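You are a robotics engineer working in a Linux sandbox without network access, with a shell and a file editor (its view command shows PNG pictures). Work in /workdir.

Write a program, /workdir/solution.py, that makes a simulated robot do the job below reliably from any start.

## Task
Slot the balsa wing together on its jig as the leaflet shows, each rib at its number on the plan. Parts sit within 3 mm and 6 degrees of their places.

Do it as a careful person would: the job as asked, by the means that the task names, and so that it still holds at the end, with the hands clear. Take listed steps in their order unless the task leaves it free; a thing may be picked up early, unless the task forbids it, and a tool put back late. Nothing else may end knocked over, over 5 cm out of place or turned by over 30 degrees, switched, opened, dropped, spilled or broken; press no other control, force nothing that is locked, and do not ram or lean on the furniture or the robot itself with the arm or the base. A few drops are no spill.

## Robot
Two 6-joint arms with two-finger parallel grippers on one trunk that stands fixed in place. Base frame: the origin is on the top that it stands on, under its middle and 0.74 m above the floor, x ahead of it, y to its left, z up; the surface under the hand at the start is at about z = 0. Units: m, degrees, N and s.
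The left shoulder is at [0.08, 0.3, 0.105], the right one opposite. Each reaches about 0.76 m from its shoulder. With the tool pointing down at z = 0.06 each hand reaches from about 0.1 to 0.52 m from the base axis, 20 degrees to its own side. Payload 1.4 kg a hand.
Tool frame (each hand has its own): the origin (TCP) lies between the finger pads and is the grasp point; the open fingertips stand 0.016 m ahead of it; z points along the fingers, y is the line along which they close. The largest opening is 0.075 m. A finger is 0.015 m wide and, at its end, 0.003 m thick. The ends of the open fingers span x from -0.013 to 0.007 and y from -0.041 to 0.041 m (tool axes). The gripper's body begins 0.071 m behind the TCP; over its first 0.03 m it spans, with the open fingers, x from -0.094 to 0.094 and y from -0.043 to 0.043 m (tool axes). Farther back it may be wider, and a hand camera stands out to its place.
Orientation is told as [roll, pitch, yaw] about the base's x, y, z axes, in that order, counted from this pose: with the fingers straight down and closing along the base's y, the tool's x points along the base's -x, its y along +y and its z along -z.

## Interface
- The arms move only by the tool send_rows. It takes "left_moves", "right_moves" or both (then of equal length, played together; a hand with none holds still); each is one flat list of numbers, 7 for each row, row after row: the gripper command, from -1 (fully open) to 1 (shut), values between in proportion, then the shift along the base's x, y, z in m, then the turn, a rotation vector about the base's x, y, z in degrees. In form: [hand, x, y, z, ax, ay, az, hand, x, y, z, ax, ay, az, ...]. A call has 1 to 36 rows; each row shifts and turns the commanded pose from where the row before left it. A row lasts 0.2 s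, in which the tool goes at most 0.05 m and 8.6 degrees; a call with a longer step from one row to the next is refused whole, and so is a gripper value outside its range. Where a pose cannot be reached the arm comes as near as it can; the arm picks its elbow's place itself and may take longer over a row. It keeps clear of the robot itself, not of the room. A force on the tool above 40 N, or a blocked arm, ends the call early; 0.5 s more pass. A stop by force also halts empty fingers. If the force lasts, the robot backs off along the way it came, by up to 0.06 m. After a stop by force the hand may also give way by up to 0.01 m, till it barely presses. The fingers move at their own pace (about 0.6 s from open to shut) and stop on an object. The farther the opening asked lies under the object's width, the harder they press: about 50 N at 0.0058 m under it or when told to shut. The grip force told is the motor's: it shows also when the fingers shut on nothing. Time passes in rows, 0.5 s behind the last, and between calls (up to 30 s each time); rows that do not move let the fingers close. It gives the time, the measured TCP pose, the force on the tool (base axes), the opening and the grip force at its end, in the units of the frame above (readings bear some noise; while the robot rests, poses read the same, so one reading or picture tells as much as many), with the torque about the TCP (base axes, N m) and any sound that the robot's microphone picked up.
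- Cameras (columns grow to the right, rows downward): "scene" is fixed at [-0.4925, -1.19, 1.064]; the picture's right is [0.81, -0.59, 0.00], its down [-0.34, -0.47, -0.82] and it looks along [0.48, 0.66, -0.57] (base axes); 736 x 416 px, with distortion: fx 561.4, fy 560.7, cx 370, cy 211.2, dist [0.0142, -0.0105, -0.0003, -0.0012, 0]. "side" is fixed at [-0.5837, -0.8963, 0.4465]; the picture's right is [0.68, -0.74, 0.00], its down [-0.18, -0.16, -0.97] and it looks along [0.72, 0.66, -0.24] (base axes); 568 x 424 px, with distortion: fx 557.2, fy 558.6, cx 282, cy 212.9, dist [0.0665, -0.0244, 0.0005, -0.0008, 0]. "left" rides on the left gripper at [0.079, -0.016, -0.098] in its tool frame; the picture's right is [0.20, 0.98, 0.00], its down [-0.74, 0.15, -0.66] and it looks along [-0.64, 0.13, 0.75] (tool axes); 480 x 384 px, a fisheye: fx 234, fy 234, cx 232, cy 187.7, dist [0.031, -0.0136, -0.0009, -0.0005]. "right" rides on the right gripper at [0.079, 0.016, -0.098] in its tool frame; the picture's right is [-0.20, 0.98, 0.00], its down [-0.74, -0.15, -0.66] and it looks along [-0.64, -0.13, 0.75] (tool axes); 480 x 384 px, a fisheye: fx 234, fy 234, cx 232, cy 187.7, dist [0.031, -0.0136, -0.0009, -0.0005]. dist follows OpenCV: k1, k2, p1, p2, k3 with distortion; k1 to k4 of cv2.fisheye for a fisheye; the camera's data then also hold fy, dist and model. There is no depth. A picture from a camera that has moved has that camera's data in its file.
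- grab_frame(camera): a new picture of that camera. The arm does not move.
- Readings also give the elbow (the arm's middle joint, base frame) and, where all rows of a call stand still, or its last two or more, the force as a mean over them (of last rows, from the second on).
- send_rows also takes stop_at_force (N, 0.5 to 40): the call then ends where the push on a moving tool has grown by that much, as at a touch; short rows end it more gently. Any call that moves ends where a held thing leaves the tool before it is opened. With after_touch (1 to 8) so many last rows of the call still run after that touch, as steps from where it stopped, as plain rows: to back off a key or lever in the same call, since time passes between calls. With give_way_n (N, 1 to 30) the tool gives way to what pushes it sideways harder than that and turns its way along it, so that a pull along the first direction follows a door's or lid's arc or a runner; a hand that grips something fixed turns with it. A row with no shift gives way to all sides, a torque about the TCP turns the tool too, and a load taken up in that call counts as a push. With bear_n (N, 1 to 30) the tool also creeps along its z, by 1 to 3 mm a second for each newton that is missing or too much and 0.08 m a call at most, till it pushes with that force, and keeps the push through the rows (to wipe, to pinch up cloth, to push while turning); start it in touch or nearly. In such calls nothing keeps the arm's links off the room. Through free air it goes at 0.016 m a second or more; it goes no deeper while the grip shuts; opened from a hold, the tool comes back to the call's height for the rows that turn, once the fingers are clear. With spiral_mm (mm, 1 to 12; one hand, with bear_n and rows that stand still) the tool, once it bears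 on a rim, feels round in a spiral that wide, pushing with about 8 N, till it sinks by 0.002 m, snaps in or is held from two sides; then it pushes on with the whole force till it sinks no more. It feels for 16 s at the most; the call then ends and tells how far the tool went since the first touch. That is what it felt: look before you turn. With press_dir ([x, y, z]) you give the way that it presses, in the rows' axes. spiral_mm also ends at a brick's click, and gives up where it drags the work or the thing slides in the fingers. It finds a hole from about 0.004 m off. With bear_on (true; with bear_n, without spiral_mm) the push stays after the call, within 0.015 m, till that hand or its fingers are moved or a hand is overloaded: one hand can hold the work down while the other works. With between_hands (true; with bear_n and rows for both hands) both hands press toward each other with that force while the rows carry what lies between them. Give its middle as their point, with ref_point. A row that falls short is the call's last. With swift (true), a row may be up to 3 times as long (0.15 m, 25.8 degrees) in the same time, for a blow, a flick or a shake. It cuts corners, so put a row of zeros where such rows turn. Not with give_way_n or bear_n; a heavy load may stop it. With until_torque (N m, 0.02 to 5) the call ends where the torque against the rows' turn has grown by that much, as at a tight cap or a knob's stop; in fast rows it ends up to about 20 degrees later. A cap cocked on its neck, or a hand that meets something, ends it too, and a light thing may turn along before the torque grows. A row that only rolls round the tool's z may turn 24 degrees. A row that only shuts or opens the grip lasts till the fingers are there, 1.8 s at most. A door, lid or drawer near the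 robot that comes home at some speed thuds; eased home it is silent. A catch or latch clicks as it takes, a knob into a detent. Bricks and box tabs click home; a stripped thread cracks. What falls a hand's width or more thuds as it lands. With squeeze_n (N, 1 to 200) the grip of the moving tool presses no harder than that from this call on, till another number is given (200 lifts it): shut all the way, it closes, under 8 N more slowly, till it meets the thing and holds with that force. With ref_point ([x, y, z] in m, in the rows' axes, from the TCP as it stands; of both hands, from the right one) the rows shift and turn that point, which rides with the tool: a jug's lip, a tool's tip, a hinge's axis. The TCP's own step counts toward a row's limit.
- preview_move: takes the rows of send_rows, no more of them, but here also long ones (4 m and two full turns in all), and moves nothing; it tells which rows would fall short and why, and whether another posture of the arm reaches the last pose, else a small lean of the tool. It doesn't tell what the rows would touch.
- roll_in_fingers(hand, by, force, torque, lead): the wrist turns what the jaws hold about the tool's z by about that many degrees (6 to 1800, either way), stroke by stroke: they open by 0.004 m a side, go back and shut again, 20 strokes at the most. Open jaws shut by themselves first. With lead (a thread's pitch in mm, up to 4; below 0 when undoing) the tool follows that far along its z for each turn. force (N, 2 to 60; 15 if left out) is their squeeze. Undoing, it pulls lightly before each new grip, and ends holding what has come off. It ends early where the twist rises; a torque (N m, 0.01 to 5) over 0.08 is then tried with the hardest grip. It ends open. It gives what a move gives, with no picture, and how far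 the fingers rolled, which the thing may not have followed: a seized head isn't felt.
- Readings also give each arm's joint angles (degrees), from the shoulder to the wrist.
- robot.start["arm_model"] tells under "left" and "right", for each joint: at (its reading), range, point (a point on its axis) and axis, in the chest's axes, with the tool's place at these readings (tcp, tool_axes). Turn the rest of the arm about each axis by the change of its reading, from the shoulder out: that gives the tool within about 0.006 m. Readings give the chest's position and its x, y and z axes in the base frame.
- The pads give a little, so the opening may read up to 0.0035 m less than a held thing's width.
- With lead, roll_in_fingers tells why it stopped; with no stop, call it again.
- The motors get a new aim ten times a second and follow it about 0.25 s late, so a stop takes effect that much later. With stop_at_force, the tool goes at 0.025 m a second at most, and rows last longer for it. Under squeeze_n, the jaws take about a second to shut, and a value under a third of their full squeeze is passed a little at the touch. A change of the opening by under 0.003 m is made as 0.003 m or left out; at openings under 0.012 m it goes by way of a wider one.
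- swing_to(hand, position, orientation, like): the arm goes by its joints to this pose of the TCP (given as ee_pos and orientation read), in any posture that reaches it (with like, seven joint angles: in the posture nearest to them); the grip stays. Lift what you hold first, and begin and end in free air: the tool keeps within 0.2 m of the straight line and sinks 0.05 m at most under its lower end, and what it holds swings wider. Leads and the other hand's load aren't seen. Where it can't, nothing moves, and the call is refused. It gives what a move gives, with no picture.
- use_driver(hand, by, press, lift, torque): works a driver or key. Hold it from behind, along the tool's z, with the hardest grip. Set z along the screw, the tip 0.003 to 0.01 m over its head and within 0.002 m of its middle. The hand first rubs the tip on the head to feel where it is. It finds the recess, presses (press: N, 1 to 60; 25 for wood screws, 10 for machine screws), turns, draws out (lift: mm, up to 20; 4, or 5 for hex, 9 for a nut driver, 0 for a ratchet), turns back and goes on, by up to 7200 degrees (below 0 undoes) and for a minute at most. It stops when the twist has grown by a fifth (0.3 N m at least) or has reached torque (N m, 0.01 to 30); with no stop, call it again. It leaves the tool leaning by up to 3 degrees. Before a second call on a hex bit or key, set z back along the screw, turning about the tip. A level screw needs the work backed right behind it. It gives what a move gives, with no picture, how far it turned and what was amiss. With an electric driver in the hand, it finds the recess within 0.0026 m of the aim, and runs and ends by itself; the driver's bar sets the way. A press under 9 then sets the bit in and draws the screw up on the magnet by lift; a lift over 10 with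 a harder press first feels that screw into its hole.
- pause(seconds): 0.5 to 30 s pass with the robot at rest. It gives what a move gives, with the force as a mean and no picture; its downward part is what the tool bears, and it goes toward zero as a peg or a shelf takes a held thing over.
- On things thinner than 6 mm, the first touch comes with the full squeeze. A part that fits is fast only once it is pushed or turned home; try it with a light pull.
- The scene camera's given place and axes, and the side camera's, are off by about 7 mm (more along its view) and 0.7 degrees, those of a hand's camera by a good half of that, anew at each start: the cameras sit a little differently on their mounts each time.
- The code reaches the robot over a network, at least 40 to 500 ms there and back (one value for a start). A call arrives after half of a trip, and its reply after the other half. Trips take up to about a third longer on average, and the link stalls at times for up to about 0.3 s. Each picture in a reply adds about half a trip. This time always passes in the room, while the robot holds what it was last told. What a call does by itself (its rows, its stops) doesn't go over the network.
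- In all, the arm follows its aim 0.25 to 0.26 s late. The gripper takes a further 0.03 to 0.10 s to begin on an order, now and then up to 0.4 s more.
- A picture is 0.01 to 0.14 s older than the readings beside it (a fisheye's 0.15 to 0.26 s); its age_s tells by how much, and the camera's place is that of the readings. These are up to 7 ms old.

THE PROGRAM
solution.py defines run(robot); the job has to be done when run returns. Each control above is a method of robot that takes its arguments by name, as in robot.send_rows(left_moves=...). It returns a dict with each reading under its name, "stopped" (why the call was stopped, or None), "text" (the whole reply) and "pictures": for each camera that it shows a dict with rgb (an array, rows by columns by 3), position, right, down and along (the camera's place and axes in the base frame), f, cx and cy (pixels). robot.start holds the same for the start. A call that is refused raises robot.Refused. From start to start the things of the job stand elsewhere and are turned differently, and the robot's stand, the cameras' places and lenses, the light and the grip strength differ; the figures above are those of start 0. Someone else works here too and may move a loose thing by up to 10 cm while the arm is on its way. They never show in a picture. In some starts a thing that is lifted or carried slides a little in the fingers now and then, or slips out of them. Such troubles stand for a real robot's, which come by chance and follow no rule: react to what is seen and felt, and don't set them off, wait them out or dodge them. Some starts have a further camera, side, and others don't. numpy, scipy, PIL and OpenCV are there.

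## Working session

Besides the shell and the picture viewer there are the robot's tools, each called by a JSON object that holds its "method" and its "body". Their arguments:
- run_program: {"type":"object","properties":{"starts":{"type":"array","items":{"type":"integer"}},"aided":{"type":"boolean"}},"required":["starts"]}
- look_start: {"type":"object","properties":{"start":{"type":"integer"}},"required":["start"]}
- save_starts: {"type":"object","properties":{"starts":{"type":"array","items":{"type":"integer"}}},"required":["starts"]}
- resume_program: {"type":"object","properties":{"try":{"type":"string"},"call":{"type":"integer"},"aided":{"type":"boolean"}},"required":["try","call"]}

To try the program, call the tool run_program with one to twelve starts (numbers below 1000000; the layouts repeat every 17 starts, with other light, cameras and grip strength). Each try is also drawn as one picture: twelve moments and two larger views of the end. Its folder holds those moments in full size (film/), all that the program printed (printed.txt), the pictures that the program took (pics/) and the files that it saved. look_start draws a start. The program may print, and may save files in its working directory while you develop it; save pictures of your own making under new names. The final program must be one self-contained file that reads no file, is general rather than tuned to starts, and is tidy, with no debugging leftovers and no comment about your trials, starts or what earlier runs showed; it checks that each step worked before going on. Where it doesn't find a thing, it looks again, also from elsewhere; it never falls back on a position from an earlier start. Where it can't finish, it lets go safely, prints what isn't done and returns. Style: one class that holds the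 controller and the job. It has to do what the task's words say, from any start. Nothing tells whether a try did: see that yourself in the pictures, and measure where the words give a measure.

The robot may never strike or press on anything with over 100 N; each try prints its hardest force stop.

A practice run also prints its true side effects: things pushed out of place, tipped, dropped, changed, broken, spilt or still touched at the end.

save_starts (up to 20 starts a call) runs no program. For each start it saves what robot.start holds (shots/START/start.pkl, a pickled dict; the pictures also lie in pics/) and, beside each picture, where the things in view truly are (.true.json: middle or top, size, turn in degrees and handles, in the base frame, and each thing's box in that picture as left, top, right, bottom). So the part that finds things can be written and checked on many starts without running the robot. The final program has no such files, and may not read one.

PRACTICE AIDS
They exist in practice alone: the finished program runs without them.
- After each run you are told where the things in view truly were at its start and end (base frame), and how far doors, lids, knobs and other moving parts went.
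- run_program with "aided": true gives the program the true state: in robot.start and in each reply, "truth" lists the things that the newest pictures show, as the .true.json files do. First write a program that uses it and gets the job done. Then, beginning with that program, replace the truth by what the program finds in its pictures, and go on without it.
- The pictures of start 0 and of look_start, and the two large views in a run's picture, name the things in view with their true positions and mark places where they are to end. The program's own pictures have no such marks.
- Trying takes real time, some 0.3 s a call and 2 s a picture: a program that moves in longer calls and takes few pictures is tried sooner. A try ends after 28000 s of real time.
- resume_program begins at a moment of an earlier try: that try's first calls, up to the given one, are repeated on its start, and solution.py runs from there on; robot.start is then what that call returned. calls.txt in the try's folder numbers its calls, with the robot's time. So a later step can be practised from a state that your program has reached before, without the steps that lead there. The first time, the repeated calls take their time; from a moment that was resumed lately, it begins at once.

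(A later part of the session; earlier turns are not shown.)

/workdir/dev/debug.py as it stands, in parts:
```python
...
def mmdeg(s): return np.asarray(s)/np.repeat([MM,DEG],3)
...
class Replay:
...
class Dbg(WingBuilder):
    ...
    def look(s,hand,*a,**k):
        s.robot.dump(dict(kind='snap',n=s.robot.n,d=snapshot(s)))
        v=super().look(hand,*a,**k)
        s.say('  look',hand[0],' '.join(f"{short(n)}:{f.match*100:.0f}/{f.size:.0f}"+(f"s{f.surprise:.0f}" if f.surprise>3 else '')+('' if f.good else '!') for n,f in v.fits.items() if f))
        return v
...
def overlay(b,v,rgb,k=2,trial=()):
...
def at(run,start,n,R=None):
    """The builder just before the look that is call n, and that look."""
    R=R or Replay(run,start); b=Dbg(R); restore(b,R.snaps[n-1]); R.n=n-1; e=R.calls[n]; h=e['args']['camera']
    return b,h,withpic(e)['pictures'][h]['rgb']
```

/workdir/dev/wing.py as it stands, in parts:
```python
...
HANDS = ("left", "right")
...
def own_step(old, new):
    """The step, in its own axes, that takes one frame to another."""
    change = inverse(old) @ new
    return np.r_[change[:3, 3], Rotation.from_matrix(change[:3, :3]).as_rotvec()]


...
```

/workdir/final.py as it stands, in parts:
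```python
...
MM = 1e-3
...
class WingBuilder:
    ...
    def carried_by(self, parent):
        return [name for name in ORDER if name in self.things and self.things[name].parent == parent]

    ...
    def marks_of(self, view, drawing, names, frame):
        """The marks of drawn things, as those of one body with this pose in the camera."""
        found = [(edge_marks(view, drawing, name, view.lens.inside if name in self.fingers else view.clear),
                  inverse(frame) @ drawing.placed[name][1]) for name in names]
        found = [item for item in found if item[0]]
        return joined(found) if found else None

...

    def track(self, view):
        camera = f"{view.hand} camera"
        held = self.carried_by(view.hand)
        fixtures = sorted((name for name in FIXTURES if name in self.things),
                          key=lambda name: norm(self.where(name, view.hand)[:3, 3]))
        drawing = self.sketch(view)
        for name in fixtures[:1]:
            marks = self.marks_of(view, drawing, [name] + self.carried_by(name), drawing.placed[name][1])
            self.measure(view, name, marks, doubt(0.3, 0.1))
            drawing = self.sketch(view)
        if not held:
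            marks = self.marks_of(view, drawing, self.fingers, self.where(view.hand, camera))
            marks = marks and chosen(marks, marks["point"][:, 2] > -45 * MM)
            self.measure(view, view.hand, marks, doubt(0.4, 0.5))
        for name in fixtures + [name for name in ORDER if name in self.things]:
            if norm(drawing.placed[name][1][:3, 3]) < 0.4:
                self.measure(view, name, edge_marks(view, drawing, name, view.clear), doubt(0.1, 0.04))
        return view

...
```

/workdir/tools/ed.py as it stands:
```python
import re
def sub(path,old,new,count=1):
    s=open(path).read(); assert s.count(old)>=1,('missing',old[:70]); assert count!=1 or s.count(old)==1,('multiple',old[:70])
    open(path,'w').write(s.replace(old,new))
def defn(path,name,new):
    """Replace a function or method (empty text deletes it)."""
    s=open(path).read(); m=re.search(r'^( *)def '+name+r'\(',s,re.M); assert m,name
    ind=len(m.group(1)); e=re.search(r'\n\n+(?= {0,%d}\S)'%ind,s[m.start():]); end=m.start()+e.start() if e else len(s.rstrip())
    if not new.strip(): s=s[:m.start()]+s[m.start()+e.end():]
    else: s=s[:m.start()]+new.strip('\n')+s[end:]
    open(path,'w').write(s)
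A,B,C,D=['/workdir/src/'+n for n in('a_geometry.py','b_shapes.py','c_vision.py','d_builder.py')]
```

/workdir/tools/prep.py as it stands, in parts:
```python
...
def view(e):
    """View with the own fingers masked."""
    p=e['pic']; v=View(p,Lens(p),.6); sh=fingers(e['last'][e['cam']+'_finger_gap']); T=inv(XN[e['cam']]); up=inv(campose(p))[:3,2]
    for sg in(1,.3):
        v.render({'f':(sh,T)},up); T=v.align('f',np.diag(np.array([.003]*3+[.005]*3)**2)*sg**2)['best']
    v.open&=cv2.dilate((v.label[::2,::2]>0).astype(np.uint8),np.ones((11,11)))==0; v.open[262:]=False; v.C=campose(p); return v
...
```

```bash
cd /workdir && grep "look l" runs/056_start710/dbg.txt | grep -oE "^\[[0-9]+\]| le:[^ ]+" | tr -d '\n' | cut -c1-1100; echo; grep "look r" runs/056_start710/dbg.txt | grep -oE "^\[[0-9]+\]| ri:[^ ]+" | tr -d '\n'; echo; cat > tools/t61.py <<'EOF'
import sys; sys.path[:0]=['/workdir/dev','/workdir/tools']
from debug import *
run,st=int(sys.argv[1]),sys.argv[2]; R=Replay(run,st); I=[]
for n in map(int,sys.argv[3:]):
    b,h,rgb=at(0,0,n,R); v=b.look(h)
    blk=b.blocks[h+' camera']
    print(h,mmdeg(own_step(b.arms[h].mount,b.things[h+' camera'].frame)),mmdeg(np.sqrt(np.diag(b.covariance[blk,blk]))),v.gap)
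    I.append(overlay(b,v,rgb,3)[:620,330:1130])
cv2.imwrite('v/m.png',np.hstack(I)[...,::-1])
EOF
python tools/t61.py 56 710 6 147
```

```text
[7] le:43/88s4[9] le:31/81s3![11] le:37/91s4![30] le:34/81s4![32] le:20/82s4![34] le:14/81s4![36] le:29/78s5![48] le:23/80![50] le:10/77s3![52] le:31/77![54] le:9/82s3![70] le:49/79s5[92] le:11/80s4![96] le:30/115s4![99] le:29/99![102] le:34/101![110] le:9/79s3![114] le:54/75s4[137] le:10/80s3![141] le:24/99![144] le:31/94![147] le:15/96![151] le:23/86![160] le:13/79s4![162] le:16/80s4![164] le:16/81s3![166] le:20/80s4![182] le:42/92s4[185] le:28/95![188] le:27/96![192] le:22/82![200] le:25/82s4![202] le:16/79![204] le:23/83s4![206] le:25/80s4![222] le:42/92[225] le:33/94![228] le:24/91![232] le:26/83!

[16] ri:56/82s3[18] ri:31/87s4![20] ri:48/94s4[39] ri:33/81s4![41] ri:26/83s6![43] ri:22/78s5![45] ri:16/81s5![57] ri:21/80s4![59] ri:22/78s4![61] ri:12/78![63] ri:11/77![65] ri:25/82s3![169] ri:18/80s3![171] ri:27/83s5![173] ri:19/80![175] ri:13/81![177] ri:18/83s3![209] ri:11/81![211] ri:22/83s4![213] ri:27/80![215] ri:16/81s3![217] ri:17/81s3!Traceback (most recent call last):
  File "/workdir/tools/t61.py", line 5, in <module>
    b,h,rgb=at(0,0,n,R); v=b.look(h)
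            ~~^^^^^^^^^
  File "/workdir/dev/debug.py", line 117, in at
    R=R or Replay(run,start); b=Dbg(R); restore(b,R.snaps[n-1]); R.n=n-1; e=R.calls[n]; h=e['args']['camera']
                                                  ~~~~~~~^^^^^
KeyError: 5
```

View /workdir/v/m.png

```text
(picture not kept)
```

```bash
cd /workdir && for d in runs/042_* runs/053_*; do echo -n "${d:5}: "; grep "look l" $d/dbg.txt | grep -oE " le:[^ ]+" | head -9 | tr -d '\n' | sed 's/le://g'; echo -n " |"; grep "look r" $d/dbg.txt | grep -oE " ri:[^ ]+" | head -7 | tr -d '\n' | sed 's/ri://g'; echo; done; python tools/t61.py 56 710 7 114
```

```text
042_start608:  50/85 71/80 78/74 71/77 67/81 74/79 60/78 42/75 45/76 | 65/76 59/82 67/92 51/79 71/79 57/79 68/79
042_start611:  59/93 68/82 77/98 62/79 69/82 70/82 66/79 48/80 45/77 | 66/100 60/83 62/96 61/80 70/81 59/81 64/79
042_start612:  65/81 54/81 74/93 73/79 73/79 74/80 48/77 47/75 47/77 | 58/101 64/82 72/96 70/81 55/79 71/79 59/80
042_start613:  45/91 54/83 79/74 60/79 74/79 77/78 42/79 46/78 47/78 | 67/93 55/82 70/90 67/78 69/82 76/80 61/78
042_start614:  61/97 72/80 82/96 69/80 70/80 72/80 69/79 47/79 62/80 | 68/92 59/81 74/91 62/80 72/78 66/78 71/78
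042_start615:  71/94 64/82 75/92 72/81 70/81 68/79 44/80 47/80 44/80 | 70/94 66/80 82/93 70/80 77/81 74/83 60/81
042_start616:  56/95 55/84 67/78 66/79 66/77 77/79 66/75 49/74 53/73 | 54/99 60/82 65/93 66/78 68/81 60/80 72/81
042_start617:  73/99 61/87 70/97 71/80 70/83 68/82 43/78 50/77 51/78 | 69/94 57/83 70/91 71/78 71/78 76/78 65/78
042_start618:  70/100 58/81 57/97 61/79 59/79 70/77 66/77 44/78 46/77 | 57/80 66/83 77/80 55/78 73/82 64/82 69/78
042_start622:  69/84 67/82 75/92 74/81 71/80 75/78 47/77 52/78 53/76 | 57/96 66/84 80/95 71/81 71/82 71/79 63/83
042_start628:  52/94 62/86 76/80 59/80 63/79 62/82 61/80 44/78 42/76 | 69/79 65/82 73/81 56/80 75/78 64/79 74/79
042_start645:  46/92 67/82 75/75 64/77 67/80 62/78 67/78 47/79 53/76 | 72/77 64/83 72/74 57/80 73/80 64/77 67/79
053_start700:  37/85s3! 55/81 70/74 67/78 63/76 62/78 60/73 70/78 68/78 | 57/88 49/84 58/98 66/80 62/81 70/80 66/79
[7]   look l ji:64/299 le:43/88s4 masp:70/243 resp:67/175 tred:68/174 ri1:40/84
left [  2.07   1.63 -11.16  -0.38   0.37  -0.08] [0.74 0.74 0.6  0.28 0.28 0.28] 0.0418
[114]   look l ji:76/168 le:54/75s4 masp:40/125 resp:66/118 tred:68/183 ri1:42/47 ri2:50/46 tibl:74/51
left [ 1.67  2.71 -4.47 -0.31  0.44 -0.49] [0.41 0.23 0.38 0.04 0.14 0.15] 0.0041
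```

View /workdir/v/m.png

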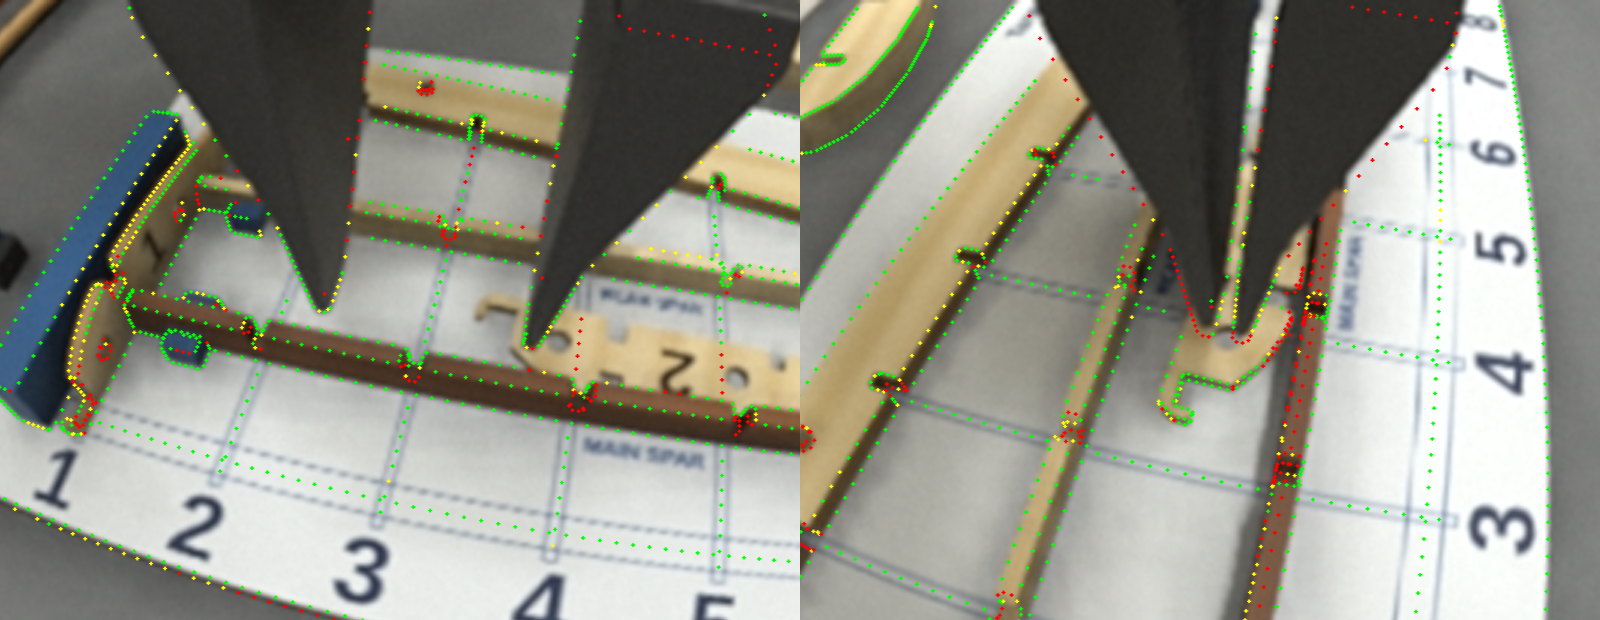

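```bash
cd /workdir && sed -n 1,265p src/c_vision.py
```

```text
# ------------------------------------------------------------------ vision

GAMMA = 2.2
LINEAR = (255 * ((np.arange(256) + 8) / 255) ** GAMMA).astype(np.float32)
OPPONENT = np.array([[1 / 3, 1 / 3, 1 / 3], [1.6, 0, -1.6], [1.2, -2.4, 1.2]], np.float32)


def camera_pose(picture):
    return pose_from_axes(picture["position"], [picture["right"], picture["down"], picture["along"]])


def make_lens(picture):
    """A hand camera's fisheye; the rows that show only the gripper's body are left out."""
    angles = np.linspace(0, np.pi, 2000)
    lens = Record(focal=np.array([picture["f"], picture.get("fy", picture["f"])], float), angles=angles, casts=[],
                  centre=np.array([picture["cx"], picture["cy"]], float), columns=picture["rgb"].shape[1],
                  radii=angles * np.polyval([*picture["dist"][3::-1], 1], np.minimum(angles, 1.25) ** 2))
    lens.rows = int(lens.centre[1] + 0.33 * lens.focal[1])
    fine = np.stack(np.meshgrid(np.arange(2 * lens.columns), np.arange(2 * lens.rows)), -1) / 2 - 0.25
    lens.fine_rays = rays(lens, fine).reshape(-1, 3).T.astype(np.float32).copy()
    lens.inside = np.pad((norm(fine[::2, ::2] - lens.centre) < 1.03 * lens.focal[0])[2:-2, 2:-2], 2)
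    return lens


def project(lens, points):
    aside = np.hypot(points[..., 0], points[..., 1]) + 1e-12
    radius = np.interp(np.arctan2(aside, points[..., 2]), lens.angles, lens.radii)
    return points[..., :2] * (radius / aside)[..., None] * lens.focal + lens.centre


def rays(lens, pixels):
    flat = (pixels - lens.centre) / lens.focal
    angle = np.interp(norm(flat), lens.radii, lens.angles)[..., None]
    return np.concatenate([unit(flat) * np.sin(angle), np.cos(angle)], -1)


def density(light):
    return np.log(light + 0.05) / GAMMA


def lookup(image, pixels, scale=1):
    cells = ((pixels + 0.5) * scale).astype(int)
    return image[cells[..., 1].clip(0, image.shape[0] - 1), cells[..., 0].clip(0, image.shape[1] - 1)]


def resample(image, pixels):
    grid = pixels.astype(np.float32).reshape(len(pixels), -1, 2)
    values = cv2.remap(image, grid, None, cv2.INTER_CUBIC, borderMode=cv2.BORDER_REPLICATE)
    return values.reshape(pixels.shape[:-1] + image.shape[2:])


def halved(image):
    return cv2.resize(image, None, fx=0.5, fy=0.5, interpolation=cv2.INTER_AREA)


def grown(mask, reach):
    return cv2.dilate(mask.astype(np.uint8), np.ones((2 * reach + 1,) * 2, np.uint8)) > 0


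def traits(warmth, dimness):
    """How wooden, how blue and how white a colour is."""
    wood, blue = ((warmth - 0.1) / 0.2).clip(0, 1), ((-warmth - 0.15) / 0.3).clip(0, 1)
    return np.stack([wood, blue, ((0.6 - dimness) / 0.25).clip(0, 1) * (1 - wood - blue)], -1).astype(np.float32)


def blur_of(grey):
    """The blur of the strongest edges (pixels), told from how much a further blur flattens them."""
    sharp, soft = (np.hypot(*np.gradient(image)) for image in (grey, cv2.GaussianBlur(grey, (0, 0), 1.5)))
    strong = (soft > np.percentile(soft, 98)) & (soft > 0.97 * cv2.dilate(soft, None))
    return np.sqrt(np.clip(1.5 ** 2 / (np.percentile(sharp[strong] / soft[strong], 35) ** 2 - 1) - 0.5, 0.4, 4))


def colour_cast(tints):
    """The tint (red over blue, red over green) of the grey things among these pixels."""
    cast = np.median(tints, 0)
    for width in (0.2, 0.12, 0.08):
        cast = np.median(tints[abs(tints[:, 0] - cast[0]) < width], 0)
    return cast


def make_view(picture, lens):
    """A picture's light, traits and wood hues, freed of its camera's colour cast.

    In glare red is cut off first and blue last, so wood is warmer there than it looks, and only paper loses its blue too.
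    """
    light = cv2.GaussianBlur(LINEAR[picture["rgb"][:lens.rows]], (0, 0), 0.5)
    tones, cut = density(cv2.GaussianBlur(light, (0, 0), 0.5) + 1), light > LINEAR[247]
    tints, brightness, glare = tones[..., :1] - tones[..., [2, 1]], tones.mean(2), cut.any(2)
    lens.casts.append(colour_cast(tints[lens.inside & ~glare]))
    cast = np.median(lens.casts, 0)
    warmth, redness = cv2.split(tints - cast)
    warmth = np.select([cut.all(2), cut[..., 2], glare],
                       [0 * warmth, warmth.clip(None, 0), warmth.clip(0) * 2 * cut.sum(2, dtype=np.float32)], warmth)
    white = np.percentile(brightness[lens.inside & (abs(warmth) < 0.08)], 97)
    kinds = traits(warmth, white - brightness + ~glare * min(2 * cut.all(2)[lens.inside].mean(), 0.35))
    red, warm = (cv2.GaussianBlur(tint * kinds[..., 0] * ~glare, (0, 0), 3) for tint in (redness, warmth))
    balance = np.exp(GAMMA * (np.float32([0, cast[1], cast[0]]) - cast[1]))
    return Record(lens=lens, light=light * balance, ceiling=LINEAR[255] * balance, blur=blur_of(light[..., 1]),
                  traits=kinds, glare=glare, hue=red / warm.clip(1e-6))


def other_wood(view, shape):
    """Where a view shows wood of another hue than a shape's."""
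    return (view.traits[..., 0] > 0.5) & ~view.glare & (abs(view.hue - shape.hue) > 0.15)


def draw(view, placed, up):
    """Draw shapes (name: (shape, pose in the camera)) as the camera would see them, at twice its resolution."""
    lens = view.lens
    width, height = 2 * lens.columns, 2 * lens.rows
    drawing = Record(placed=placed, first={}, facing={})
    pieces, owners, planes, colours = [], [], [np.zeros((1, 3))], [np.array([COLOURS["mat"]])]
    for name, (shape, frame) in placed.items():
        normals = shape.normals @ frame[:3, :3].T
        depths = (normals * apply(frame, shape.centres)).sum(1)
        facing, first = depths < -1e-6, sum(map(len, planes))
        ends = 2 * project(lens, apply(frame, shape.pieces)) + 0.5
        for faces in shape.piece_faces.T:
            pieces.append(ends[facing[faces]])
            owners.append(faces[facing[faces]] + first)
        planes.append(normals / np.minimum(depths, -1e-6)[:, None])
        rise = normals @ up[:, None]
        colours.append(shape.colours * (0.57 + 0.43 * rise) + shape.sheen * rise.clip(0))
        drawing.first[name], drawing.facing[name] = first, facing
    pieces, owners, planes, colours = map(np.concatenate, (pieces, owners, planes, colours))

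    spans = np.ceil(np.sort(pieces[:, :, 1], 1)).clip(0, height).astype(int)
    piece, index = spread(spans[:, 1] - spans[:, 0])
    row, a, b = spans[piece, 0] + index, pieces[piece, 0].T, pieces[piece, 1].T
    column = np.ceil(a[0] + (row - a[1]) * (b[0] - a[0]) / (b[1] - a[1])).clip(0, width).astype(int)
    crossings = np.sort((owners[piece] * height + row) * (width + 1) + column)
    counts = crossings[1::2] - crossings[::2]
    face, row, column = np.unravel_index(crossings[::2], (len(planes), height, width + 1))
    cells = np.arange(counts.sum()) + np.repeat(row * width + column - np.cumsum(counts) + counts, counts)
    nearness = sum(np.repeat(plane[face], counts) * ray[cells]
                   for plane, ray in zip(planes.astype(np.float32).T, lens.fine_rays))
    nearest, labels = np.zeros(width * height, np.float32), np.zeros(width * height, np.int32)
    np.maximum.at(nearest, cells, nearness)
    front = nearness >= nearest[cells]
    labels[cells[front]] = np.repeat(face.astype(np.int32), counts)[front]

    drawing.labels, drawing.nearness = labels.reshape(height, width), nearest.reshape(height, width)
    fine = np.take(LINEAR[(colours * 200).astype(int)], drawing.labels, 0)
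    drawing.light = cv2.GaussianBlur(halved(fine), (0, 0), view.blur)
    drawing.ceiling = view.ceiling * np.median((drawing.light[..., 1] / view.light[..., 1])[lens.inside & ~view.glare][::17])
    return drawing


def covered(drawing, names):
    """The share of each pixel that these things take up in a drawing."""
    own = np.zeros(1 + sum(map(len, drawing.facing.values())), np.float32)
    for name in names:
        own[drawing.first[name]:][:len(drawing.facing[name])] = 1
    return halved(own[drawing.labels])


def chosen(marks, which):
    return {key: values[which] for key, values in marks.items()}


def joined(placed_marks):
    """The marks of several things, each given with its pose, as those of one body."""
    sets = [dict(marks, point=apply(frame, marks["point"]), along=marks["along"] @ frame[:3, :3].T,
                 stretch=marks["stretch"] * 32 + index) for index, (marks, frame) in enumerate(placed_marks)]
    return {key: np.concatenate([marks[key] for marks in sets]) for key in sets[0]}


def in_picture(lens, marks, frame):
    """Where marks show, with their run along the edge and their normal across it."""
    pixels = project(lens, apply(frame, marks["point"]))
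    runs = 100 * (project(lens, apply(frame, marks["point"] + marks["along"] / 100)) - pixels)
    return pixels, runs, unit(runs[:, ::-1] * [1, -1])


def profiles(image, pixels, runs, normals, reach):
    beside = runs[:, None, None] * np.array([-0.3, 0, 0.3])[:, None, None]
    across = normals[:, None, None] * np.arange(-reach, reach + 1)[:, None]
    return resample(image, pixels[:, None, None] + beside + across).mean(1).clip(0)


def edge_marks(view, drawing, name, clear):
    """A thing's edge samples that show in the drawing, with the step of colour to be expected at each."""
    shape, frame = drawing.placed[name]
    facing = drawing.facing[name][shape.sample_faces]
    edged = facing.any(1) & (shape.sharp | ~facing.all(1) | shape.samples["printed"])
    marks = chosen(shape.samples, edged)
    pixels, runs, normals = in_picture(view.lens, marks, frame)
    sides = pixels + np.multiply.outer([-1, 1], normals * np.where(marks["printed"], 6, 0.45)[:, None])
    faces = lookup(drawing.labels, sides, 2) - drawing.first[name]
    own = (faces >= 0) & (faces < len(shape.normals))
    hidden = lookup(drawing.nearness, sides, 2) * (norm(apply(frame, marks["point"])) - 0.8 * MM) > 1
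    shows = own.any(0) & ~hidden.all(0) & ~(hidden & ~own).any(0) & (faces[0] != faces[1])
    shows = np.where(marks["printed"], (faces == 1).all(0), shows) & lookup(clear, pixels) & (norm(runs) > 0.8)
    if shows.sum() < 8:
        return None
    marks = chosen(dict(marks, outward=own[0] * 1.0 - own[1]), shows)
    light = profiles(drawing.light, pixels[shows], runs[shows], normals[shows], 2)
    dazzled = lookup(grown(view.glare, 3), pixels[shows])
    light[dazzled] = np.minimum(light[dazzled], drawing.ceiling)
    step = light[:, 3] - light[:, 1]
    marks["jump"] = (density(light[:, 4]) - density(light[:, 0])) @ OPPONENT.T
    marks["hue"] = unit(0.35 * step @ OPPONENT.T @ OPPONENT + step)
    tint = step - step.mean(1, keepdims=True)
    marks["tint"] = tint / (norm(tint)[:, None] + 0.5)
    marks["size"] = norm(runs[shows]).clip(0, 4) / 4
    slope = np.log(((light[:, 2:] - light[:, :-2]) * marks["hue"][:, None]).sum(2).clip(0.01)).T
    bend = 2 * slope[1] - slope[0] - slope[2]
    marks["bias"] = np.where(marks["printed"], 0, 0.5 * (slope[2] - slope[0]) / bend.clip(0.02))
    distinct = marks["printed"] | ((norm(marks["jump"]) > 0.17) & (abs(marks["bias"]) < 0.7) & (bend > 0.1))
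    return chosen(marks, distinct) if distinct.sum() >= 8 else None


def edge_candidates(view, marks, frame, reach):
    """Likely edges across each mark: offsets (pixels), qualities, and how a step of the pose moves the mark."""
    pixels, runs, normals = in_picture(view.lens, marks, frame)
    points = apply(frame, marks["point"])
    gains = np.stack([((project(view.lens, points + 1e-5 * axis) - pixels) * normals).sum(1) / 1e-5
                      for axis in frame[:3, :3].T], 1)
    light = profiles(view.light, pixels, runs, normals, reach + 2)
    strength = np.maximum(*(((light[:, 2:] - light[:, :-2]) * marks[key][:, None]).sum(2) for key in ("hue", "tint")))
    tones = density(light) @ OPPONENT.T
    seen, wanted = tones[:, 4:] - tones[:, :-4], marks["jump"][:, None]
    shade = 0.5 * np.minimum(abs(seen[..., 1]), abs(wanted[..., 1]))
    seen[..., 0] += (wanted - seen)[..., 0].clip(-shade, shade)
    quality = (2 * (seen * wanted).sum(2) / ((seen ** 2).sum(2) + (wanted ** 2).sum(2) + 0.004)).clip(0) ** 2
    line = marks["printed"]
    if line.any():
        aside = normals[line] * (gains[line] * marks["across"][line]).sum(1)[:, None]
        red = density(view.light[..., 0]) + 2
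        pair = np.array([profiles(red, pixels[line] + side * aside, runs[line], normals[line], reach + 3)
                         for side in (-1, 1)])
        ridge = (pair[..., 4:] + pair[..., :-4]) / 2 - pair[..., 2:-2]
        plain = (abs(pair[..., 4:] - pair[..., :-4]).sum(0) < 0.25) & (ridge.sum(0) < 0.65)
        strength[line] = 100 * ridge.sum(0) + 5
        quality[line] = ((ridge / 0.04).clip(0, 1).mean(0) ** 1.5 * plain)[:, 1:-1]
    strength = np.log(strength.clip(0.01))
    before, here, after = strength[:, :-2], strength[:, 1:-1], strength[:, 2:]
    steps = np.arange(-reach, reach + 1)
    offsets = steps + 0.5 * (after - before) / (2 * here - after - before).clip(0.02) - marks["bias"][:, None]
    quality *= (here > before) & (here >= after) & (quality > 0.15)
    quality *= lookup(view.lens.inside, pixels[:, None] + normals[:, None] * steps[:, None])
    best = np.argsort(-quality, 1)[:, :2 + (reach > 4) + (reach > 12)]
    return (np.take_along_axis(offsets, best, 1), np.take_along_axis(quality, best, 1),
            np.hstack([gains, np.cross(marks["point"], gains)]))


def rough_fit(view, marks, frame, root):
    """The best of many fits begun all over the belief, as a step in units of its spread."""
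    random, step = np.random.default_rng(0), np.zeros(6)
    marks = chosen(marks, random.permutation(len(marks["size"]))[:500])
    scatter = np.percentile(norm(edge_candidates(view, marks, frame, 1)[2] @ root), 97)
    for _ in range(3 if scatter > 0.5 else 0):
        reach = int(min(3 * scatter + 3, 40))
        offsets, quality, gains = edge_candidates(view, marks, nudged(frame, root @ step), reach)
        gains = (gains @ root).astype(np.float32)
        offsets = (offsets.T + gains @ step).astype(np.float32)
        quality = (quality.T * marks["size"]).astype(np.float32)
        squares = (gains[:, :, None] * gains[:, None]).reshape(-1, 36)
        tries = np.vstack([step, 1.2 * random.normal(size=(63, 6))])
        for width in np.geomspace(max(0.6 * scatter, 1), 0.6, 9, dtype=np.float32):
            misses = (offsets - (tries.astype(np.float32) @ gains.T)[:, None]) / width
            weights = quality * np.exp(-np.minimum(misses ** 2 / 2, 30))
            scores = weights.max(1).sum(1) - (tries ** 2).sum(1) / 2
            weights /= (weights.sum(1, keepdims=True) + 0.3) * width ** 2
            tries = np.linalg.solve((weights.sum(1) @ squares).reshape(-1, 6, 6) + np.eye(6),
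```

```bash
cd /workdir && cat > tools/t62.py <<'EOF'
import sys; sys.path[:0]=['/workdir/dev','/workdir/tools']
from debug import *
for run,st in [(56,710),(53,700)]+[(42,s) for s in (608,611,612,613,614,615,616,617,618,622,628,645)]:
    R=Replay(run,st); off=[]; tot=0
    for n,e in R.calls.items():
        if e['kind']=='grab_frame' and n-1 in R.snaps:
            h=e['args']['camera']; s=R.snaps[n-1]; g=s['arms'][h]['gap']; r=s['reading'][h+'_finger_gap']
            if g>0:
                tot+=1
                if abs(g-r)>.002: off.append(f"{n}{h[0]}:{g*1e3:.0f}/{r*1e3:.0f}")
    s=R.snaps[max(R.snaps)]; s1=R.snaps[min(k for k in R.snaps if k>45)]
    cam=lambda s:[mmdeg(own_step(s['arms'][h]['mount'],s['things'][h+' camera'].frame))[2].round(1) for h in HANDS]
    print(run,st,len(off),'/',tot,' '.join(off[:7]),'| cam z',cam(s1),cam(s))
print([k for k in e['r']] if e['kind']=='grab_frame' else [list(x['r']) for x in R.calls.values() if x['kind']=='grab_frame'][0])
EOF
python tools/t62.py; head -12 runs/050_start710/calls.txt | cut -c1-200
```

```text
56 710 2 / 61 7l:20/42 16r:20/48 | cam z [-7.7, -7.6] [-2.5, -6.3]
53 700 2 / 88 7l:20/51 18r:20/36 | cam z [-1.6, -2.8] [-1.8, -2.7]
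42 608 0 / 159  | cam z [4.5, 8.6] [4.4, 8.6]
42 611 0 / 123  | cam z [1.5, -1.6] [1.5, -1.6]
42 612 0 / 117  | cam z [-2.3, 2.7] [-2.2, 2.7]
42 613 0 / 137  | cam z [-1.1, 1.2] [-1.0, 1.1]
42 614 0 / 147  | cam z [0.6, -2.0] [0.5, -2.0]
42 615 0 / 104  | cam z [2.4, 0.0] [2.4, 0.0]
42 616 0 / 111  | cam z [0.0, -2.4] [0.1, -2.3]
42 617 0 / 118  | cam z [-4.4, -3.9] [-4.2, -3.9]
42 618 0 / 117  | cam z [10.0, 1.7] [10.0, 1.7]
42 622 0 / 113  | cam z [-0.7, 3.0] [-0.5, 3.1]
42 628 0 / 121  | cam z [0.4, -0.0] [0.4, -0.1]
42 645 0 / 123  | cam z [-5.3, -3.2] [-5.3, -3.2]
['stopped', 'text', 'taken', 'truth', 'pictures']
1 2.9 s send_rows
2 6.0 s send_rows
3 6.5 s grab_frame
4 13.1 s send_rows
5 13.5 s grab_frame
6 17.3 s send_rows
7 17.8 s grab_frame
8 21.6 s send_rows
9 22.0 s grab_frame
10 26.9 s send_rows
11 27.3 s grab_frame
12 32.0 s send_rows
```

```bash
cd /workdir && cat > /tmp/e11.py <<'EOF'
import sys; sys.path.insert(0,'/workdir/tools')
from ed import *
sub(D,'''    def track(self, view):
        camera = f"{view.hand} camera"
        held = self.carried_by(view.hand)
''','''    def track(self, view):
        """Learn from a view: from the nearest fixture, from the fingers if they are empty and at rest, then from all else."""
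        camera = f"{view.hand} camera"
''')
sub(D,'''        if not held:
            marks = self.marks_of(view, drawing, self.fingers''','''        if not self.carried_by(view.hand) and abs(view.gap - self.arms[view.hand].gap) < 3 * MM:
            marks = self.marks_of(view, drawing, self.fingers''')
EOF
python /tmp/e11.py && ./mk && ./mkfinal && python -m pyflakes final.py; awk '{ if (length($0)>127) print FILENAME": "FNR": "length($0) }' final.py; grep -nE "say|mmdeg|truth|open\(" final.py; diff final_050.py final.py | grep -c '^[<>]'; timeout 280 python tools/t18.py 14 2 55
```

```text
1915 lines; longest 127
103
2 0.155 masp 20 121 far 135 col 133 low 55; resp 20 135 far 146 col 107 low 50; tred 20 152 far 132 col 120 low 54; do 22 180 far 139 col 107 low 50; tosp 21 153 far 132 col 86 low 51; 
python3.13: No module named pyflakes
```

```bash
cd /workdir && cp final.py solution.py && cp final.py final_057.py && rm -rf src_057 && cp -r src src_057 && python -c "import solution; print('ok')"
```

```text
ok
```

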